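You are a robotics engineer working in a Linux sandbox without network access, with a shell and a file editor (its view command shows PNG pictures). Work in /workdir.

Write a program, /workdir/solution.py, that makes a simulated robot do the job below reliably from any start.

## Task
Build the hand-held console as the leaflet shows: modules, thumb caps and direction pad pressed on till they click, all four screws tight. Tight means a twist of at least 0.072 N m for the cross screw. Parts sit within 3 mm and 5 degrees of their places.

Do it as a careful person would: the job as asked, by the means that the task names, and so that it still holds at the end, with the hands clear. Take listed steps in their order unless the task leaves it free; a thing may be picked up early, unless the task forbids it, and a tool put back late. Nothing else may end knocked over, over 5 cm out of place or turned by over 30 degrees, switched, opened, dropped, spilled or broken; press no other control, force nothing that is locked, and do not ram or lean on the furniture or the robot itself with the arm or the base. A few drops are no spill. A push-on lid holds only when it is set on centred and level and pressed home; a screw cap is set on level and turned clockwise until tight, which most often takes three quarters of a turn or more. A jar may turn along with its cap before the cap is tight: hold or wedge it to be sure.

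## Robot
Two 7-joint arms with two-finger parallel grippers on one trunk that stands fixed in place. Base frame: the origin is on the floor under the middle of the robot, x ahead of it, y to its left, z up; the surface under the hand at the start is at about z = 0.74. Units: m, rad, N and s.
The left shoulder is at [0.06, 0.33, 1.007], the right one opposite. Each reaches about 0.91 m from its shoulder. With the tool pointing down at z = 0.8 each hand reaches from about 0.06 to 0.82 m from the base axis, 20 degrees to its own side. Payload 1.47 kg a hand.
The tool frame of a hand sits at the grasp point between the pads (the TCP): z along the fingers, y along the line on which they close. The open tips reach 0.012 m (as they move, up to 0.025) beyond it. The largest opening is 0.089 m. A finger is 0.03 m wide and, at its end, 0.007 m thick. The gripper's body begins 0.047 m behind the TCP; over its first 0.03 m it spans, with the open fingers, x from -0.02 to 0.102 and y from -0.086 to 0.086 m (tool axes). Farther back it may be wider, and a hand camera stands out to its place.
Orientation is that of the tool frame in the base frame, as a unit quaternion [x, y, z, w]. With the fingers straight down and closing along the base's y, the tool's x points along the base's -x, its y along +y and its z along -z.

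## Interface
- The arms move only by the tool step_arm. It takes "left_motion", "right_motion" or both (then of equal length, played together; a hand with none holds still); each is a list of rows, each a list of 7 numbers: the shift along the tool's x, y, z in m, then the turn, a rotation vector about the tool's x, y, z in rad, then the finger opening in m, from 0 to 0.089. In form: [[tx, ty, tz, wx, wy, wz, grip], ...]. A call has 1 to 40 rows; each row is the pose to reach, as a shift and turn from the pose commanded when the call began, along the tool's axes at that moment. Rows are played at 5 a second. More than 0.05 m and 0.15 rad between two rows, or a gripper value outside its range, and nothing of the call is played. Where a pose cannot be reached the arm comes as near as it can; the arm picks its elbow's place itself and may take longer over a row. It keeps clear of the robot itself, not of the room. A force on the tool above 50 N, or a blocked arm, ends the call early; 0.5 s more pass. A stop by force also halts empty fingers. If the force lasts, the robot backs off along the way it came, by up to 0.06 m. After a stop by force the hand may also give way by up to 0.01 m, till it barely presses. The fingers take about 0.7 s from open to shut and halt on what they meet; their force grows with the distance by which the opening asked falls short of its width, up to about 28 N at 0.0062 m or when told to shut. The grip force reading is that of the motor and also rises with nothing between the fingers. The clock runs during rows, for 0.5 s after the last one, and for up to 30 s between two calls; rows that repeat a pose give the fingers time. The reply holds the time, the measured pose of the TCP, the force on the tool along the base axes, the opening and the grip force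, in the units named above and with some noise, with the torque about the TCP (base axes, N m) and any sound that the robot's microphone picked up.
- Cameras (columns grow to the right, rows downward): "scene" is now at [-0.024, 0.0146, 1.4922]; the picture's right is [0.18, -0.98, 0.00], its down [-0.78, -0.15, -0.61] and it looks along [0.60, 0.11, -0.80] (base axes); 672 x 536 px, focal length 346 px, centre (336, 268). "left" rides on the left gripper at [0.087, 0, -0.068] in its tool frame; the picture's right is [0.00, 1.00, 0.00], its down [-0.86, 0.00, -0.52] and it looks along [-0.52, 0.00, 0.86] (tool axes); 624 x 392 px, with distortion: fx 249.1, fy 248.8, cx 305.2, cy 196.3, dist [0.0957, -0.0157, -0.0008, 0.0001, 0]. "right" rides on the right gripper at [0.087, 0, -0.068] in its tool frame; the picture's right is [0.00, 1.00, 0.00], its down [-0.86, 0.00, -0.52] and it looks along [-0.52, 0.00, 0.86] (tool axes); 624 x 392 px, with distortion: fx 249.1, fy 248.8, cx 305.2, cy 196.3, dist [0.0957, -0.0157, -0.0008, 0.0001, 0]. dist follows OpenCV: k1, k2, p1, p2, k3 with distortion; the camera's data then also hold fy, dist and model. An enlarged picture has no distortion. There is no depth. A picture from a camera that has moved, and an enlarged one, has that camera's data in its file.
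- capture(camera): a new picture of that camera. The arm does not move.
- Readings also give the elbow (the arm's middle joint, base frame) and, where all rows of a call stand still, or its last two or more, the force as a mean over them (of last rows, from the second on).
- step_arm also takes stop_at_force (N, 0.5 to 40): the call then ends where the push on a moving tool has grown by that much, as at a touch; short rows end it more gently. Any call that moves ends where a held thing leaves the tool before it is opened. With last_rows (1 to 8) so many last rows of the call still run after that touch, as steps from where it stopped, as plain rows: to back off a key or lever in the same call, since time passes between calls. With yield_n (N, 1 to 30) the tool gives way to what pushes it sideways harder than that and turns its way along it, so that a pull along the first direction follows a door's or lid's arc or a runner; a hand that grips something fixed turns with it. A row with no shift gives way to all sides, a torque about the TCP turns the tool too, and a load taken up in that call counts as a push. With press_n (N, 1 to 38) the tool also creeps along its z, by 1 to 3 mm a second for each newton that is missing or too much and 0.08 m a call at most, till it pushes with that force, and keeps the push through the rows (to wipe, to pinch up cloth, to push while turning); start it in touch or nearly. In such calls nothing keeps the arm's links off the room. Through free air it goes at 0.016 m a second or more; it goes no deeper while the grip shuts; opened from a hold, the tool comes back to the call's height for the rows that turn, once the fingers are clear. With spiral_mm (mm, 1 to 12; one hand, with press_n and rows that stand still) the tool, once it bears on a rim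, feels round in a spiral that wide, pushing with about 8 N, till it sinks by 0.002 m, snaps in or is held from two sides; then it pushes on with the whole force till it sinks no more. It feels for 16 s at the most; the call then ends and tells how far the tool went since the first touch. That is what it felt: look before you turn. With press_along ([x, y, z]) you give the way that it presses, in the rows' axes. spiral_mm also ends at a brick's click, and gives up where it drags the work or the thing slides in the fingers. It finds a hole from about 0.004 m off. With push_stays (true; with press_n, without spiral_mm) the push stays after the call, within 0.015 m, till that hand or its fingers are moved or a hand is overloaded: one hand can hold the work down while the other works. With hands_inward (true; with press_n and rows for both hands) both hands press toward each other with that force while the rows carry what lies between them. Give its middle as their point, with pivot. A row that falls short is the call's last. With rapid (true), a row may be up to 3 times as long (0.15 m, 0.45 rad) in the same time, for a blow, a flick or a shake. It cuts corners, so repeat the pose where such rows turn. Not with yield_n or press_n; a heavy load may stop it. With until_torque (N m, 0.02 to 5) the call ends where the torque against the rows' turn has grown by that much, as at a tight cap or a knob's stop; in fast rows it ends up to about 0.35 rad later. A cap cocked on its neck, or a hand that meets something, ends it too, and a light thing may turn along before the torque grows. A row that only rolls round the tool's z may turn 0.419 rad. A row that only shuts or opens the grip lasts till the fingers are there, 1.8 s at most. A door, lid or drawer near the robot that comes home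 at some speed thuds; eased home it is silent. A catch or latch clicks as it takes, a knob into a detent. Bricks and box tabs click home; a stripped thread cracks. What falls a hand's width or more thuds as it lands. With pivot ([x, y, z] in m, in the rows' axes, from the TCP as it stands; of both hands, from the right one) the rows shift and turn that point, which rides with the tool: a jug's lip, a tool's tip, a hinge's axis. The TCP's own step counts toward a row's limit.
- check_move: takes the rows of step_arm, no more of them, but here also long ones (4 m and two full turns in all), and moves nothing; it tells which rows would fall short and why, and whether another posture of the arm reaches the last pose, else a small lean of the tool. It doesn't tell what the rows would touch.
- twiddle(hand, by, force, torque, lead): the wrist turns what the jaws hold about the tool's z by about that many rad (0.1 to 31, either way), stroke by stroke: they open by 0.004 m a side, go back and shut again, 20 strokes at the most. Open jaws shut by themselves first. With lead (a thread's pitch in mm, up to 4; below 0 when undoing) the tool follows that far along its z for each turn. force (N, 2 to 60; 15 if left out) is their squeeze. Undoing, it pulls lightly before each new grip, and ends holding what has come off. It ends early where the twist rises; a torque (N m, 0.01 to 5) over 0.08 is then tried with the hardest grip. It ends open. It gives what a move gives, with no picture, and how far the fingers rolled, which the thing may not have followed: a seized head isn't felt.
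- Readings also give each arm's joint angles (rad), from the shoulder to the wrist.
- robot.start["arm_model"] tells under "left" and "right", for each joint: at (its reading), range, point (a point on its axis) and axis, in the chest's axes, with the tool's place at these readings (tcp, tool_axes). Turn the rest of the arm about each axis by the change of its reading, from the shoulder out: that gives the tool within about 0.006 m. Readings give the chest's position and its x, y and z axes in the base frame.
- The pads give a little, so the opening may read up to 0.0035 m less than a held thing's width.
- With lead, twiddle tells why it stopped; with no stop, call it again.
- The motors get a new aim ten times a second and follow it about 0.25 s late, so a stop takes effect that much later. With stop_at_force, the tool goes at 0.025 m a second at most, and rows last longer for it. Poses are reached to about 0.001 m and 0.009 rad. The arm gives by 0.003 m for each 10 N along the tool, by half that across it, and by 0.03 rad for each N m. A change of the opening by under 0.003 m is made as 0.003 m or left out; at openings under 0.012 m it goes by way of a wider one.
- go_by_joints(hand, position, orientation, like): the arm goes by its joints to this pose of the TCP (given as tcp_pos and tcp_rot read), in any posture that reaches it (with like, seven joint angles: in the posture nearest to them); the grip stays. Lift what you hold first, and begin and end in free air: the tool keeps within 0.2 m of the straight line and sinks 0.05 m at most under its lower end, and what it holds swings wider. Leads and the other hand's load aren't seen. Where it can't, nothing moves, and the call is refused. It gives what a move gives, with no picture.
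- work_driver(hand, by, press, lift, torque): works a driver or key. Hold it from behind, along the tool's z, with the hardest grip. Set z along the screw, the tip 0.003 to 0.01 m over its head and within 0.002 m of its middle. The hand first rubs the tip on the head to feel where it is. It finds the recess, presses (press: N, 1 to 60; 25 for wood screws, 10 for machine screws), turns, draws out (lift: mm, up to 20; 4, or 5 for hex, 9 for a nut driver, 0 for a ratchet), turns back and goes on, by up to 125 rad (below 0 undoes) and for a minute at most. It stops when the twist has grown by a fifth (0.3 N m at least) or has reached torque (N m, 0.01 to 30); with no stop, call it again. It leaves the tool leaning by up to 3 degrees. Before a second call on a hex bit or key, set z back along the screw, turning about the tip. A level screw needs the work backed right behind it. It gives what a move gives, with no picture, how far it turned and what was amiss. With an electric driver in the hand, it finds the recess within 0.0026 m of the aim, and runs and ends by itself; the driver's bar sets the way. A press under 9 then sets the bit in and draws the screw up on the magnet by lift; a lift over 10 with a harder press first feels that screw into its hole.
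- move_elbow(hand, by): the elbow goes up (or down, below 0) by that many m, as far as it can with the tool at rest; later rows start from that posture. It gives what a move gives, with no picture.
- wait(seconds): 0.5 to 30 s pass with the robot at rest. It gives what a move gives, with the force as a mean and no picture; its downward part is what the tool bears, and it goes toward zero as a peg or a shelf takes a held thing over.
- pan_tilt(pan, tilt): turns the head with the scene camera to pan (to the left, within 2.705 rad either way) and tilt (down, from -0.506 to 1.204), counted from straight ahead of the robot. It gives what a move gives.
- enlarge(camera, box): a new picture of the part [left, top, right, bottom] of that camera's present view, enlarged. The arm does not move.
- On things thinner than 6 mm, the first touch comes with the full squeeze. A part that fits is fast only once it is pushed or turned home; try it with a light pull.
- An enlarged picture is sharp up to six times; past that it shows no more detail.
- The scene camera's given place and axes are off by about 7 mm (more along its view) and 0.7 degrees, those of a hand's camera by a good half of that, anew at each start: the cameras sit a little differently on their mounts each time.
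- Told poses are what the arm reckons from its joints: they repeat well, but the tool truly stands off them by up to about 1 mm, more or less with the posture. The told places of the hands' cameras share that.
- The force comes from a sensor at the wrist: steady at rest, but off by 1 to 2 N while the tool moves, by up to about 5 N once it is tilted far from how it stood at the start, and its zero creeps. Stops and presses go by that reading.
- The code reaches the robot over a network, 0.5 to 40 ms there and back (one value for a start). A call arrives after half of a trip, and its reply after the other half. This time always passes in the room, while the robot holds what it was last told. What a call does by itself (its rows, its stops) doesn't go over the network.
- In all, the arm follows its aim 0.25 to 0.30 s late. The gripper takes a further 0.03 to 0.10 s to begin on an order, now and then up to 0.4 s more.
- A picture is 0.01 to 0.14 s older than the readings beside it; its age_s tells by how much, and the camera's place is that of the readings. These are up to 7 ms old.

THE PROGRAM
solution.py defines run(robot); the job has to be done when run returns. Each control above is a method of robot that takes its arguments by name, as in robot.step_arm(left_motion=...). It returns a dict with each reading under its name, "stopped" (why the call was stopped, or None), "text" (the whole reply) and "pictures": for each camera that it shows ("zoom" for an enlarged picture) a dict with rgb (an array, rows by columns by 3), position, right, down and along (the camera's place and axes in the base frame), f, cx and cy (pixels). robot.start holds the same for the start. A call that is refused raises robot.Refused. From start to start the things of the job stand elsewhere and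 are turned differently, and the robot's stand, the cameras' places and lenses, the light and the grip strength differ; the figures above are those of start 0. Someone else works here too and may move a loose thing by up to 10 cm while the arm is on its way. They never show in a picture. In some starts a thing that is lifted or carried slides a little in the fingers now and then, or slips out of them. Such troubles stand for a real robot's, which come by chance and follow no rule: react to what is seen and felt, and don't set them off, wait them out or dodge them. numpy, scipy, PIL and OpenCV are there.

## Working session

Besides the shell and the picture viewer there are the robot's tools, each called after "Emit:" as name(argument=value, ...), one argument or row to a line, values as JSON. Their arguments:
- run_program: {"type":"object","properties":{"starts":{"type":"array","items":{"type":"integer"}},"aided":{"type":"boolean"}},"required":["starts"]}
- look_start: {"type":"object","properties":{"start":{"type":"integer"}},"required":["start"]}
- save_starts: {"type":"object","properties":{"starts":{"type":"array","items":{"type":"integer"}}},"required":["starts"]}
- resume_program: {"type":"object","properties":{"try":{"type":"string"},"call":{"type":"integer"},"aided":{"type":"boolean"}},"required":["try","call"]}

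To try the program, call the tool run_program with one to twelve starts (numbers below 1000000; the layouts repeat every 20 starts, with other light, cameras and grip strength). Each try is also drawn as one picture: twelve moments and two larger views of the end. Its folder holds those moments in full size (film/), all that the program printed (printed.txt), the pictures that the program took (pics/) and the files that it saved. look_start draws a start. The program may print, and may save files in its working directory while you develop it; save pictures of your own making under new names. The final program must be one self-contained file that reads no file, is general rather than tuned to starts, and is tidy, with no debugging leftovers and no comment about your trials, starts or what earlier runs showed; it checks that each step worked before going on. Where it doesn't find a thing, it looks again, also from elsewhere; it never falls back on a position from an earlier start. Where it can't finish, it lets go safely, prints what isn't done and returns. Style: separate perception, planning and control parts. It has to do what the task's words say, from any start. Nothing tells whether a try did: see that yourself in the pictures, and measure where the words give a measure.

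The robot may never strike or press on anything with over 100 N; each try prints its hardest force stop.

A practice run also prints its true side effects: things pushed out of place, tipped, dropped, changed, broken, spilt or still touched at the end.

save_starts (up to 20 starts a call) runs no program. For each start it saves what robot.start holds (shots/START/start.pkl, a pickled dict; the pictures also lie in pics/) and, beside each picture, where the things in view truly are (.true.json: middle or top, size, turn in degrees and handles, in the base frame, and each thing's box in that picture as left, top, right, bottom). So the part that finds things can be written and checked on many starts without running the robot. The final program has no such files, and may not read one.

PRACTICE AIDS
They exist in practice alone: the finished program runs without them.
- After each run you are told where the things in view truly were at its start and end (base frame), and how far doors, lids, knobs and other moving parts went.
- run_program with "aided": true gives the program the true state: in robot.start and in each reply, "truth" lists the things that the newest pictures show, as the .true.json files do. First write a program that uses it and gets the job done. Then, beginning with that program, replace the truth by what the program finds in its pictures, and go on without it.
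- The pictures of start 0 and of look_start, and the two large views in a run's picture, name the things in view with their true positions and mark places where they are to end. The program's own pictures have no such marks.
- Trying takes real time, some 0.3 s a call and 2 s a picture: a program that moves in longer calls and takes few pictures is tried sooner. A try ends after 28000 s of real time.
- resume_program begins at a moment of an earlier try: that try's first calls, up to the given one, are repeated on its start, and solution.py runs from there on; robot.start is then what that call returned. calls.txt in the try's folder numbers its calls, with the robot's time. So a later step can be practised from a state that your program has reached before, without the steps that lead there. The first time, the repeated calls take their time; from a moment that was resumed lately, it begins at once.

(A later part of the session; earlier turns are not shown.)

View /workdir/pics/m.png

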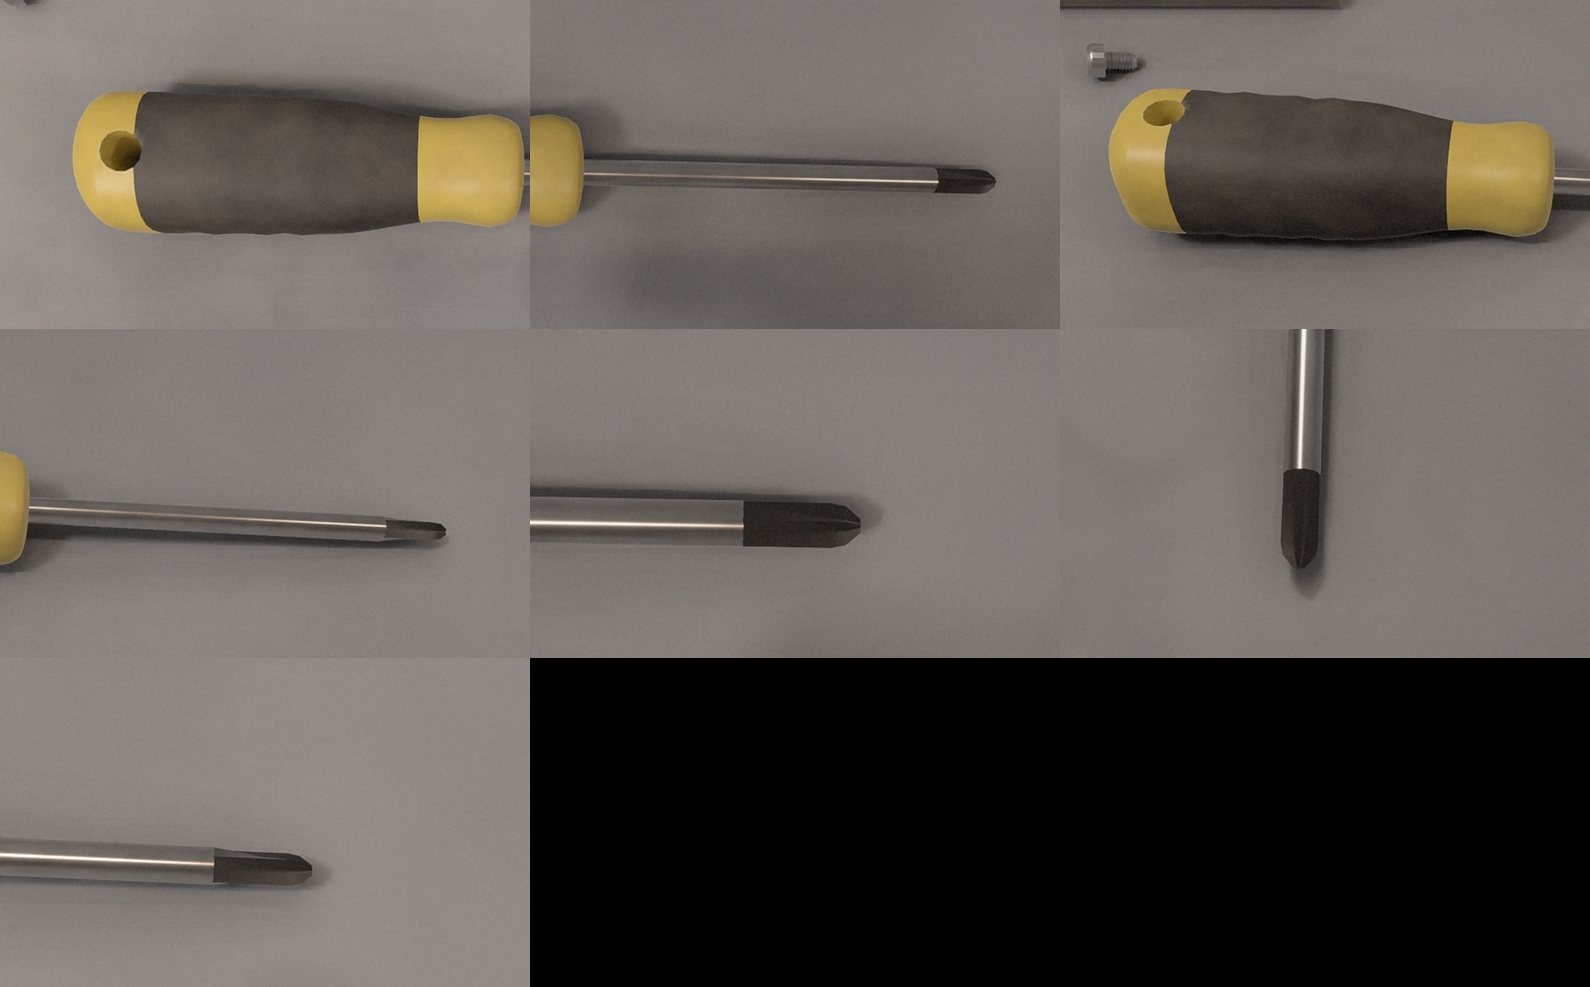

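```bash
cd /workdir; ls; wc -l src/*.py dev/harness.py; cat src/a_geometry.py src/b_models.py
```

```text
__pycache__
dev
mk
pics
runs
shots
solution.py
src
start0
   93 src/a_geometry.py
  248 src/b_models.py
  245 src/c_vision.py
  250 src/d_survey.py
  386 src/e_planning.py
  230 src/f_control.py
  330 src/g_job.py
   98 dev/harness.py
 1880 total
"""Builds the hand-held console of the leaflet with a two-armed robot.

Parts of this file: geometry, part models, perception, planning, control and the job itself.
Lengths are in metres, except in the part models, which are written in millimetres.
"""
import itertools

import cv2
import numpy as np
from scipy.optimize import least_squares
from scipy.spatial.transform import Rotation

# ======================================================================== geometry

MM = 0.001
UP = np.array([0.0, 0.0, 1.0])


def unit(v):
    v = np.asarray(v, float)
    return v / np.maximum(np.linalg.norm(v, axis=-1, keepdims=True), 1e-12)


def wrap(angle, period=2 * np.pi):
    return (angle + period / 2) % period - period / 2


def rotation(axis, angle):
    x, y, z = axis
    k = np.array([[0, -z, y], [z, 0, -x], [-y, x, 0]])
    return np.eye(3) + np.sin(angle) * k + (1 - np.cos(angle)) * (k @ k)


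def frame(rot=None, pos=(0, 0, 0)):
    t = np.eye(4)
    t[:3, :3] = np.eye(3) if rot is None else rot
    t[:3, 3] = pos
    return t


def shift(x=0.0, y=0.0, z=0.0):
    return frame(None, (x, y, z))


def turn_x(angle):
    return frame(rotation((1, 0, 0), angle))


def turn_y(angle):
    return frame(rotation((0, 1, 0), angle))


def turn_z(angle):
    return frame(rotation((0, 0, 1), angle))


def flat(x, y, z, yaw):
    return shift(x, y, z) @ turn_z(yaw)


def twist(six):
    """The frame given by a shift and a rotation vector."""
    return frame(Rotation.from_rotvec(six[3:]).as_matrix(), six[:3])


def untwist(t):
    return np.r_[t[:3, 3], Rotation.from_matrix(t[:3, :3]).as_rotvec()]


def inverse(t):
    return frame(t[:3, :3].T, -t[:3, :3].T @ t[:3, 3])


def apply(t, points):
    return np.asarray(points, float) @ t[:3, :3].T + t[:3, 3]


def yaw_of(t):
    return float(np.arctan2(t[1, 0], t[0, 0]))


def tilt_of(t):
    return float(np.arccos(np.clip(t[2, 2], -1, 1)))


def levelled(t):
    return flat(*t[:3, 3], yaw_of(t))


def apart(a, b):
    """Distance between two frames in the plane of the bench."""
    return float(np.linalg.norm(a[:2, 3] - b[:2, 3]))


# ======================================================================== part models
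# A part's frame has its origin in the middle of its underside. In the finished console x points to
# the player's right and y away from the player.

ALWAYS, OUTWARD, INWARD = 0, 1, -1


def outline_line(a, b, z, seen=ALWAYS, weight=1.0):
    """Points on a level edge from a to b, whose outside lies to the right."""
    a, b = np.array(a, float), np.array(b, float)
    length = np.linalg.norm(b - a)
    count = int(np.clip(length / 2.0, 2, 26))
    margin = min(0.25, 1.5 / length)
    along = unit(b - a)
    return [(*(a + s * (b - a)), z, along[1], -along[0], seen, weight)
            for s in np.linspace(margin, 1 - margin, count)]


def outline_polygon(corners, z, seen=ALWAYS, weight=1.0):
    return [point for a, b in zip(corners, corners[1:] + corners[:1])
            for point in outline_line(a, b, z, seen, weight)]


def outline_rect(x, y, length, width, z, seen=ALWAYS, weight=1.0):
    corners = [(x + sx * length / 2, y + sy * width / 2) for sx, sy in ((-1, -1), (1, -1), (1, 1), (-1, 1))]
    return outline_polygon(corners, z, seen, weight)


def outline_circle(x, y, diameter, z, seen=ALWAYS, weight=1.0, least=10):
    angles = np.linspace(0, 2 * np.pi, int(np.clip(diameter * 1.6, least, 40)), endpoint=False)
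    return [(x + diameter / 2 * np.cos(a), y + diameter / 2 * np.sin(a), z, np.cos(a), np.sin(a), seen, weight)
            for a in angles]


def box(x, y, length, width, bottom, top):
    return x, y, length / 2, width / 2, bottom, top, 0


def cylinder(x, y, diameter, bottom, top):
    return x, y, diameter / 2, diameter / 2, bottom, top, 1


def both_sides(make, places):
    return [item for x, y in places for side in (-1, 1) for item in make(side * x, y)]


class Shape:
    """The visible edges and the solid blocks of a part, with what helps to recognise it."""

    def __init__(self, name, size, edges, solids, period=2 * np.pi, tint=None, rests=(0,)):
        edges = np.array(edges, float)
        self.name = name
        self.size = np.array(size) * MM
        self.radius = float(np.hypot(*self.size[:2]) / 2)
        self.points = edges[:, :3] * MM
        self.normals = np.c_[edges[:, 3:5], np.zeros(len(edges))]
        self.tangents = np.cross(UP, self.normals)
        self.seen = edges[:, 5]
        self.weights = edges[:, 6]
        self.solids = np.array(solids, float) * ([MM] * 6 + [1])
        self.period = period
        self.tint = tint
        self.rests = np.array(rests) * MM

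    def edges(self, pose, eye):
        """Edge points and their directions in the base frame, and which of them face the eye."""
        points = apply(pose, self.points)
        facing = np.sum(unit(eye - points) * (self.normals @ pose[:3, :3].T), axis=1)
        return points, self.tangents @ pose[:3, :3].T, (self.seen == ALWAYS) | (facing * self.seen > 0.2)


SCREW_HOLES = [(sx * 110.65, sy * 45.65) for sx, sy in ((-1, -1), (1, 1), (1, -1), (-1, 1))]
CORNERS = [(110.65, -45.65), (110.65, 45.65)]
STUDS = [(94, -22), (94, 30), (20, -22), (20, 33)]
BUTTONS = [(86, -8.4), (86, -23.6), (78.4, -16), (93.6, -16)]

BACK = Shape(
    "back shell", (240, 110, 39),
    outline_rect(0, 0, 240.2, 110.1, 14) + outline_rect(0, 0, 234.1, 104.1, 13.8)
    + both_sides(lambda x, y: outline_rect(x, y, 5.2, 5.2, 39.1, weight=2), CORNERS)
    + both_sides(lambda x, y: outline_circle(x, y, 6.85, 13), STUDS)
    + both_sides(lambda x, y: outline_circle(x, y, 32, 6.6, weight=0.3), [(57.5, -31)])
    + outline_rect(0, 7, 64.6, 40, 7, weight=0.3),
    [box(0, 0, 240, 110, 0, 3), box(0, -53.5, 240, 3, 0, 14), box(0, 53.5, 240, 3, 0, 14),
     box(-118.5, 0, 3, 110, 0, 14), box(118.5, 0, 3, 110, 0, 14)]
    + both_sides(lambda x, y: [box(x, y, 12, 12, 0, 39)], CORNERS)
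    + both_sides(lambda x, y: [cylinder(x, y, 7, 0, 13)], STUDS + [(64, 4)]),
    tint="pale")

BOARD = Shape(
    "main board", (204, 64, 32),
    outline_rect(0, 0, 204, 64.1, 1.5)
    + both_sides(lambda x, y: outline_circle(x, y, 4.5, 1.7, weight=2), [(64, 0)])
    + outline_rect(-23.75, 17, 37.2, 4.9, 8.6) + outline_rect(-23.75, -17, 37.2, 4.9, 8.6)
    + outline_rect(33.15, 14, 21.9, 4.9, 8.6) + outline_rect(33.15, -14, 21.9, 4.9, 8.6)
    + outline_rect(7.95, 0, 13.9, 25.8, 11.1)
    + both_sides(lambda x, y: outline_rect(x, y, 15.9, 15.7, 13.6), [(86, 19)])
    + outline_circle(-86, -16, 18.1, 10.1) + outline_circle(-86, -16, 10, 22.1)
    + outline_circle(86, -16, 28.6, 1.7, OUTWARD)
    + [point for x, y in BUTTONS for point in outline_circle(x, y, 8.5, 32.1)],
    [box(0, 0, 204, 64, 0, 1.6), box(7.95, 0, 14, 26, 1.6, 11), cylinder(86, -16, 28.6, 1.6, 28),
     cylinder(-86, -16, 18, 1.6, 10), cylinder(-86, -16, 10, 1.6, 22)]
    + [box(x, side * y, length, 4.9, 1.6, 8.6) for x, y, length in ((-23.75, 17, 37.2), (33.15, 14, 21.9))
       for side in (-1, 1)]
    + [cylinder(x, y, 8.5, 28, 32) for x, y in BUTTONS]
    + both_sides(lambda x, y: [box(x, y, 16, 16, 1.6, 13.6), cylinder(x, y, 4, 13, 31)], [(86, 19)])
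    + both_sides(lambda x, y: [box(x, y, 9, 9, 1.6, 24.5)], [(47.5, 26.5), (47.5, -26.5)]),
    tint="green", rests=(14, 0))

FRONT = Shape(
    "front shell", (240, 110, 28),
    outline_rect(0, 0, 240.2, 109.9, 28) + outline_rect(0, 4, 94.2, 54.1, 28.2)
    + both_sides(lambda x, y: outline_circle(x, y, 31, 28.2), [(86, -12)])
    + both_sides(lambda x, y: outline_circle(x, y, 21.7, 28.2), [(86, 23)])
    + both_sides(lambda x, y: outline_circle(x, y, 5.5, 28.3, weight=2), CORNERS),
    [box(0, -39, 240, 32, 0, 28), box(0, 43, 240, 24, 0, 28), box(-83.5, 0, 73, 110, 0, 28),
     box(83.5, 0, 73, 110, 0, 28)],
    tint="teal")

SCREEN = Shape(
    "screen", (100, 58, 6),
    outline_rect(0, 0, 99.2, 57.4, 6.1) + outline_rect(0, 0, 99.8, 58, 0, OUTWARD, 0.5),
    [box(0, 0, 100, 58, 0, 6)], period=np.pi, tint="dark", rests=(14, 0))

BATTERY = Shape(
    "battery", (60, 36, 9.4),
    outline_rect(0, 0, 58, 34.8, 9.4) + outline_rect(0, 0, 59.9, 36, 0, OUTWARD, 0.5)
    + outline_line((-21.6, -17), (-21.6, 17), 9.4, weight=0.5),
    [box(0, 0, 60, 36, 0, 9)], tint="taped")

SPEAKER = Shape(
    "speaker", (28, 28, 8.6),
    outline_circle(0, 0, 27.9, 8.6) + outline_circle(0, 0, 24.8, 8.6, weight=0.5),
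    [cylinder(0, 0, 28, 0, 8.6)], period=0, tint="dark")

PROCESSOR = Shape(
    "processor module", (40, 40, 15),
    outline_rect(0, 0, 40, 40, 7.6) + outline_rect(0, -17.6, 10.1, 3.15, 7.7, weight=2)
    + [point for x in (-10, 10) for point in outline_line((x, -10), (x, 10), 14.6)],
    [box(0, 0, 40, 40, 6, 7.6), box(0, 0, 20, 20, 7.6, 14.6)], tint="blue")

AMPLIFIER = Shape(
    "amplifier module", (24, 34, 15),
    outline_rect(0, 0, 24, 34, 7.6) + outline_rect(0, -14.6, 10.1, 3.15, 7.7, weight=2)
    + both_sides(lambda x, y: outline_circle(x, y, 6.9, 14.4), [(4.4, 3)]),
    [box(0, 0, 24, 34, 6, 7.6)] + both_sides(lambda x, y: [cylinder(x, y, 6.9, 7.6, 14.4)], [(4.4, 3)]),
    tint="red")

CAP = Shape(
    "thumb cap", (19, 19, 15),
    outline_circle(0, 0, 19, 15) + outline_circle(0, 0, 14.8, 0, OUTWARD, 0.5),
    [cylinder(0, 0, 19, 12.5, 15), cylinder(0, 0, 14.8, 0, 13)], period=0, tint="dark")

PAD = Shape(
    "direction pad", (27, 27, 14),
    [point for k in range(4) for a, b, z in (((4.3, -4.3), (13.5, -4.3), 14), ((13.5, -4.3), (13.5, 4.3), 13.4),
                                            ((13.5, 4.3), (4.3, 4.3), 14))
     for point in outline_line(*apply(turn_z(k * np.pi / 2), [(*a, 0), (*b, 0)])[:, :2], z)],
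    [box(0, 0, 27, 8.6, 6, 13.6), box(0, 0, 8.6, 27, 6, 13.6), cylinder(0, 0, 16.5, 0, 6)],
    period=np.pi / 2, tint="orange")

LEAFLET_LEAN = np.radians(28)
LEAFLET = Shape(
    "leaflet", (60, 420, 260),
    [point for y in (-210, -105, 0, 105) for point in outline_line((0, y), (0, y + 105), 0)]
    + [(z * np.tan(LEAFLET_LEAN), side * 210, z, 0, side, ALWAYS, 4) for z in (6, 12, 18, 24) for side in (-1, 1)],
    [box(75, 0, 150, 430, 0, 300)])


class Screw(Shape):
    """The screw about its own axis: the origin is in the middle of the head's side, z points to its top."""

    TIP, UNDERSIDE, TOP = -9.5 * MM, -1.5 * MM, 2.5 * MM
    LYING = shift(z=4.74 * MM) @ turn_y(np.radians(71.3))
    SIDES = [(4.45, z) for z in (-1.2, -0.5, 0.2, 0.8)] + [(2.35, z) for z in np.arange(-8, -2.5, 0.8)]

    def __init__(self):
        rims = (outline_circle(0, 0, 8.9, -1.5, OUTWARD, least=20) + outline_circle(0, 0, 8.9, 1.1, OUTWARD, least=20)
                + outline_circle(0, 0, 7.35, 2.5, weight=0.5, least=20) + outline_circle(0, 0, 5.7, 2.5, weight=0.5, least=20)
                + outline_circle(0, 0, 3.4, -9.5, OUTWARD, 0.7))
        super().__init__("screw", (9, 9, 12), rims, [cylinder(0, 0, 8.6, -1.5, 2.2)], period=0)
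        self.weights = np.r_[self.weights, np.ones(2 * len(self.SIDES))]

    def edges(self, pose, eye):
        points, tangents, visible = super().edges(pose, eye)
        sideways = unit(np.cross(pose[:3, 2], eye - pose[:3, 3]))
        sides = [pose[:3, 3] + (z * pose[:3, 2] + side * radius * sideways) * MM
                 for radius, z in self.SIDES for side in (-1, 1)]
        return (np.r_[points, sides], np.r_[tangents, np.tile(pose[:3, 2], (len(sides), 1))],
                np.r_[visible, np.ones(len(sides), bool)])

    def from_above(self):
        """The lying screw's outline and thread as a level shape whose x runs from the tip to the head."""
        points, tangents, visible = self.edges(self.LYING, UP)
        visible &= ~hidden(points, UP, self.solids, self.LYING)
        thread = apply(self.LYING, [(-1.9 * MM, y * MM, z * MM) for y in (-1, 1) for z in np.arange(-8, -3, 0.7)])
        points = np.r_[points[visible], thread]
        normals = np.r_[unit(np.cross(tangents[visible], UP)), np.tile((1, 0, 0), (len(thread), 1))]
        rows = np.c_[points / MM, normals[:, :2], np.zeros(len(points)), np.ones(len(points))]
        return Shape("screw", (20, 9, 9), rows, [box(-3.5, 0, 13, 9, 0, 9)], tint="metal")


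def finger_reach(width):
    """How far the finger tips stand beyond the TCP at this opening."""
    return float(np.sqrt(0.055 ** 2 - (width / 2 - 0.009) ** 2) - 0.030)


def gripper_solids(width):
    """The fingers and their links in the tool frame."""
    half, tip = width / 2 / MM, finger_reach(width) / MM
    solids = [solid for side in (-1, 1) for solid in (
        box(0, side * (half + 3.5), 31, 8, tip - 38, tip + 0.5),
        box(0, side * (half + 10.5), 19, 8, tip - 48, tip - 8.5),
        box(0, side * (half / 2 + 28), 30, half + 50, -50, tip - 42))]
    return np.array(solids, float) * ([MM] * 6 + [1])


def hidden(points, eye, solids, pose, inset=0.4 * MM):
    """Which points lie behind one of the solids, seen from the eye."""
    local = inverse(pose)
    start = apply(local, points)[:, None]
    ray = apply(local, eye) - start
    ray = np.where(np.abs(ray) < 1e-9, 1e-9, ray)
    centre = np.c_[solids[:, :2], solids[:, 4:6].mean(axis=1)]
    half = np.c_[solids[:, 2:4], (solids[:, 5] - solids[:, 4]) / 2] - inset
    ends = np.sort([(centre - half - start) / ray, (centre + half - start) / ray], axis=0)
    enter, leave = np.maximum(ends[0].max(axis=2), 0), np.minimum(ends[1].min(axis=2), 1)
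    offset, level = (start - centre)[..., :2], ray[..., :2]
    nearest = np.clip(-(offset * level).sum(axis=2) / (level ** 2).sum(axis=2), enter, leave)
    through_round = np.linalg.norm(offset + nearest[..., None] * level, axis=2) < half[:, 0]
    return ((enter < leave) & ((solids[:, 6] == 0) | through_round)).any(axis=1)


def clearance(points, solids, pose):
    """The least distance from the points to the solids; below zero inside."""
    local = apply(inverse(pose), points)[:, None]
    side = np.abs(local[..., :2] - solids[:, :2])
    gap_box = side - solids[:, 2:4]
    gap_box = np.linalg.norm(np.maximum(gap_box, 0), axis=2) + np.minimum(gap_box.max(axis=2), 0)
    gap = np.where(solids[:, 6] > 0, np.linalg.norm(side, axis=2) - solids[:, 2], gap_box)
    rise = np.maximum(local[..., 2] - solids[:, 5], solids[:, 4] - local[..., 2])
    return float((np.hypot(np.maximum(gap, 0), np.maximum(rise, 0)) + np.minimum(np.maximum(gap, rise), 0)).min())


SCREW = Screw()
LYING_SCREW = SCREW.from_above()
```

```bash
cd /workdir; cat src/c_vision.py
```

```text
# ======================================================================== perception: pictures and edges

def disc(diameter):
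    size = max(1, int(diameter)) | 1
    return cv2.getStructuringElement(cv2.MORPH_ELLIPSE, (size, size))


class View:
    """One picture without distortion, with the place of its camera."""

    def __init__(self, picture, mount=None, covers=()):
        axes = Rotation.from_matrix(np.c_[picture["right"], picture["down"], picture["along"]]).as_matrix()
        self.told = frame(axes, picture["position"])
        self.mount = np.eye(4) if mount is None else mount
        self.focal = float(picture["f"])
        self.centre = np.array([picture["cx"], picture["cy"]]) - 0.5
        self.rgb = np.asarray(picture["rgb"])
        gain = 120.0 / np.clip(np.percentile(self.rgb, 70), 60, 200)
        self.image = cv2.GaussianBlur(np.sqrt(self.rgb.astype(np.float32) * np.float32(255 * gain)), (0, 0), 0.9)
        self.covers = list(covers)
        change = np.linalg.norm(self.image[:, 2:] - self.image[:, :-2], axis=2) / 2
        self.grain = float(np.percentile(change, 30))

    @property
    def camera(self):
        return self.told @ self.mount

    @property
    def eye(self):
        return self.camera[:3, 3]

    def project(self, points):
        local = apply(inverse(self.camera), points)
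        depth = np.maximum(local[..., 2], 1e-3)
        return local[..., :2] / depth[..., None] * self.focal + self.centre, depth

    def on_plane(self, pixels, height):
        pixels = np.asarray(pixels, float)
        rays = np.concatenate([(pixels - self.centre) / self.focal, np.ones_like(pixels[..., :1])], axis=-1)
        rays = rays @ self.camera[:3, :3].T
        return self.eye + rays * ((height - self.eye[2]) / rays[..., 2:])

    def inside(self, pixels, margin=4):
        rows, columns = self.image.shape[:2]
        return np.all((pixels >= margin) & (pixels <= [columns - 1 - margin, rows - 1 - margin]), axis=-1)

    def sample(self, pixels, image=None):
        pixels = np.asarray(pixels, np.float32)
        grid = pixels.reshape(pixels.shape[0], -1, 2)
        values = cv2.remap(self.image if image is None else image, grid, None, cv2.INTER_LINEAR,
                           borderMode=cv2.BORDER_REPLICATE)
        return values.reshape(pixels.shape[:-1] + (-1,))

    def masked(self, pixels):
        """Which pixels show the robot's own fingers."""
        if not self.covers:
            return np.zeros(pixels.shape[:-1], bool)
        mask = np.zeros(self.image.shape[:2], np.uint8)
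        signs = np.array(list(itertools.product((-1, 1), (-1, 1), (0, 1))))
        for solids, pose in self.covers:
            for x, y, hx, hy, bottom, top, _ in solids:
                corners = [x, y, bottom] + signs * [hx, hy, top - bottom]
                outline = np.clip(self.project(apply(pose, corners))[0], -2e4, 2e4).astype(np.int32)
                cv2.fillConvexPoly(mask, cv2.convexHull(outline), 255)
        return self.sample(pixels, cv2.dilate(mask, np.ones((9, 9), np.uint8)))[..., 0] > 0


class Plan:
    """The pictures redrawn from above on a level plane: rows run along y, columns along x."""

    def __init__(self, views, low, high, height, step):
        self.low, self.step, self.height, self.eye = np.array(low, float), step, height, views[0].eye
        xs, ys = (np.arange(a, b + step / 2, step) for a, b in zip(low, high))
        self.points = np.stack([*np.meshgrid(xs, ys), np.full((len(ys), len(xs)), height)], axis=-1)
        total = np.zeros(self.points.shape, np.float32)
        weight = np.zeros(self.points.shape[:2], np.float32)
        for view in views:
            pixels, depth = view.project(self.points)
            rows, columns = view.image.shape[:2]
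            inward = np.minimum(pixels, [columns - 1, rows - 1] - pixels).min(axis=-1)
            share = np.clip(inward, 0, 40).astype(np.float32)
            if not share.any():
                continue
            spread = 0.45 * step * view.focal / np.median(depth)
            image = cv2.GaussianBlur(view.image, (0, 0), spread) if spread > 0.8 else view.image
            share *= ~view.masked(pixels)
            total += view.sample(pixels, image) * share[..., None]
            weight += share
        self.valid = cv2.erode((weight > 0).astype(np.uint8), np.ones((3, 3), np.uint8)) > 0
        self.image = total / np.maximum(weight, 1e-6)[..., None]

    def cells(self, points):
        cells = np.round((np.asarray(points)[..., :2] - self.low) / self.step).astype(int)
        return np.clip(cells[..., 1], 0, self.valid.shape[0] - 1), np.clip(cells[..., 0], 0, self.valid.shape[1] - 1)

    def covered_by(self, shape, pose, margin):
        """The cells that a part hides from the camera."""
        mask = np.zeros(self.valid.shape, np.uint8)
        square = np.array(list(itertools.product((-1, 1), (-1, 1))))
        ring = np.array([(np.cos(a), np.sin(a)) for a in np.arange(16) * np.pi / 8])
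        for x, y, hx, hy, bottom, top, is_round in shape.solids:
            rim = (ring if is_round else square) * [hx, hy] + [x, y]
            corners = apply(pose, [(*point, z) for point in rim for z in (0, top)])
            corners = self.eye + (corners - self.eye) * ((self.height - self.eye[2]) / (corners[:, 2:] - self.eye[2]))
            cells = np.round((corners[:, :2] - self.low) / self.step).astype(np.int32)
            cv2.fillConvexPoly(mask, cv2.convexHull(cells), 1)
        return cv2.dilate(mask, disc(2 * margin / self.step)) > 0

    def tensor(self):
        gx, gy = (cv2.Sobel(self.image, cv2.CV_32F, *order, scale=0.125) * self.valid[..., None]
                  for order in ((1, 0), (0, 1)))
        return (gx * gx).sum(axis=2), (gy * gy).sum(axis=2), (gx * gy).sum(axis=2)

    def directions(self):
        """Edge directions as doubled angles, of length 1 at a clear edge and 0 on a plain surface."""
        xx, yy, xy = self.tensor()
        floor = max(2.5, 4 * np.sqrt(np.percentile((xx + yy)[self.valid], 30))) if self.valid.any() else 1.0
        thin = cv2.GaussianBlur(xx + yy, (0, 0), 1.0) * 0.5
        field = np.dstack([xx - yy, 2 * xy]) / (0.5 * (xx + yy) + thin + floor ** 2)[..., None]
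        return field[..., 0] + 1j * field[..., 1]


def search(shape, views, low, high, base, step, yaws, count=3):
    """The level poses between two corners at which the shape's edges agree best with the pictures."""
    top = shape.seen == ALWAYS
    levels = np.round(shape.points[:, 2] / (1.5 * step)).astype(int)
    margin = int(shape.radius / step) + 3
    low, high = np.array(low, float), np.array(high, float)
    fields = {level: Plan(views, low - margin * step, high + margin * step,
                          base + shape.points[top & (levels == level), 2].mean(), step).directions()
              for level in set(levels[top])}
    rows, columns = np.array(next(iter(fields.values())).shape) - 2 * margin
    fields = {level: np.ascontiguousarray(field.astype(np.complex64)) for level, field in fields.items()}
    weights = shape.weights[top] / shape.weights[top].sum()
    angles = np.arctan2(shape.normals[top, 1], shape.normals[top, 0])
    scores = np.empty((len(yaws), rows, columns), np.float32)
    for score, yaw in zip(scores, yaws):
        cells = np.round(apply(turn_z(yaw), shape.points[top])[:, :2] / step).astype(int) + margin
        total = np.zeros((rows, columns), np.complex64)
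        for (i, j), level, factor in zip(cells, levels[top], weights * np.exp(-2j * (angles + yaw))):
            total += np.complex64(factor) * fields[level][j:j + rows, i:i + columns]
        score[:] = total.real
    found = []
    near = max(2, int(0.25 * shape.size[:2].min() / step))
    for _ in range(count):
        k, j, i = np.unravel_index(np.argmax(scores), scores.shape)
        if scores[k, j, i] <= 0:
            break
        found.append((float(scores[k, j, i]), flat(*(low + step * np.array([i, j])), base, yaws[k])))
        alike = np.abs(wrap(np.array(yaws) - yaws[k], shape.period or 1e-6)) < 0.6
        scores[alike, max(0, j - near):j + near + 1, max(0, i - near):i + near + 1] = -1
    return found


def edge_matches(shape, pose, view, reach, blockers=()):
    """Looks across each visible edge point for the edge in the picture.

    Returns the points, the direction in which a point's shift changes its miss, the misses, the weights
    (zero where no edge shows) and the weight of all points that ought to show.
    """
    points, tangents, visible = shape.edges(pose, view.eye)
    pixels, depth = view.project(points)
    visible = visible & view.inside(pixels)
    for solids, place in [(shape.solids, pose), *view.covers, *blockers]:
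        if visible.any() and len(solids):
            visible[visible] = ~hidden(points[visible], view.eye, solids, place)
    if not visible.any():
        return np.zeros((0, 3)), np.zeros((0, 3)), np.zeros(0), np.zeros(0), 0.0
    points, pixels, depth = points[visible], pixels[visible], depth[visible]
    along = unit(view.project(points + 1e-4 * tangents[visible])[0] - pixels)
    across = np.c_[-along[:, 1], along[:, 0]]
    span = max(2, int(np.ceil(reach * view.focal / np.median(depth))))
    steps = np.arange(-span - 1, span + 2)
    grid = (pixels[:, None, None] + steps[:, None, None] * across[:, None, None]
            + np.array([-2.0, 0.0, 2.0])[:, None] * along[:, None, None])
    strip = view.sample(grid)
    profile = strip.mean(axis=2)
    lengthwise = np.linalg.norm(strip[:, 2:-2, 2] - strip[:, 2:-2, 0], axis=2) / 4
    change = np.linalg.norm(profile[:, 2:] - profile[:, :-2], axis=2) / 2
    before, peak, after = change[:, :-2], change[:, 1:-1], change[:, 2:]
    floor = max(1.2, 1.8 * view.grain)
    crest = (peak >= before) & (peak >= after) & (lengthwise < 0.45 * peak)
    merit = np.sqrt(peak) * np.exp(-0.8 * (steps[2:-2] / span) ** 2) * crest
    best = np.arange(len(points)), np.argmax(merit, axis=1)
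    bend = np.minimum(before[best] - 2 * peak[best] + after[best], -1e-6)
    offset = steps[2:-2][best[1]] + np.clip(0.5 * (before[best] - after[best]) / bend, -0.5, 0.5)
    clear = (merit[best] > 0) * np.clip(peak[best] / floor - 1, 0, 1)
    slope = np.c_[across, -np.sum(across * (pixels - view.centre), axis=1) / view.focal]
    weights = shape.weights[visible]
    return points, slope @ view.camera[:3, :3].T, offset * depth / view.focal, weights * clear, float(weights.sum())


class Fit:
    """A fitted pose, the share and the amount of the expected edges that agree with it, and its covariance."""

    def __init__(self, pose, quality, support, covariance):
        self.pose, self.quality, self.support, self.covariance = pose, quality, support, covariance


def fit(shape, pose, views, spread, reaches, blockers=()):
    """Moves the shape onto its edges. `spread` is the doubt about the pose, along and about its own axes."""
    start, stiffness = pose, 1 / np.array(spread, float) ** 2
    pixel = min(np.linalg.norm(view.eye - pose[:3, 3]) / view.focal for view in views)
    for reach in reaches:
        found = [edge_matches(shape, pose, view, reach, blockers) for view in views]
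        points, slopes, misses, weights = (np.concatenate([f[k] for f in found]) for k in range(4))
        slopes, arms = slopes @ pose[:3, :3], apply(inverse(pose), points)
        jacobian = np.c_[slopes, np.cross(arms, slopes)]
        scale = max(reach / 3, 0.6 * pixel)
        gone, change = untwist(inverse(start) @ pose), np.zeros(6)
        for _ in range(6):
            robust = weights / (1 + ((misses - jacobian @ change) / scale) ** 2) / (2 * scale) ** 2
            normal = (jacobian.T * robust) @ jacobian + np.diag(stiffness)
            change = np.linalg.solve(normal, (jacobian.T * robust) @ misses - stiffness * gone)
        pose = pose @ twist(change)
    tolerance = max(0.3 * MM, 1.0 * pixel)
    found = [edge_matches(shape, pose, view, 1.5 * tolerance, blockers) for view in views]
    agree = sum(float(np.sum(f[3] * (np.abs(f[2]) < tolerance))) for f in found)
    return Fit(pose, agree / max(sum(f[4] for f in found), 1e-6), agree, np.linalg.inv(normal))


def camera_mount(sightings):
    """How a hand's camera truly sits against its told place, from fits of one still part seen from many sides.

    A sighting is the told camera frame, the mount assumed so far and the fit. Returns the mount, the part's
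    pose and how far each sighting is left from it.
    """
    told = [sighting[0] for sighting in sightings]
    seen = [inverse(camera @ mount) @ result.pose for camera, mount, result in sightings]
    posture = np.diag([0.3 * MM] * 3 + [0.0015] * 3) ** 2
    weights = [np.linalg.cholesky(np.linalg.inv(result.covariance + posture)).T for _, _, result in sightings]
    start = sightings[0][2].pose

    def gaps(unknown):
        part = start @ twist(unknown[6:])
        return [untwist(inverse(camera @ twist(unknown[:6]) @ local) @ part) for camera, local in zip(told, seen)]

    def misses(unknown):
        scaled = [weight @ gap for weight, gap in zip(weights, gaps(unknown))]
        return np.concatenate([*scaled, unknown[:6] / ([0.005] * 3 + [0.008] * 3)])

    unknown = least_squares(misses, np.zeros(12), x_scale=0.001, loss="soft_l1").x
    return twist(unknown[:6]), start @ twist(unknown[6:]), [np.linalg.norm(gap[:3]) for gap in gaps(unknown)]
```

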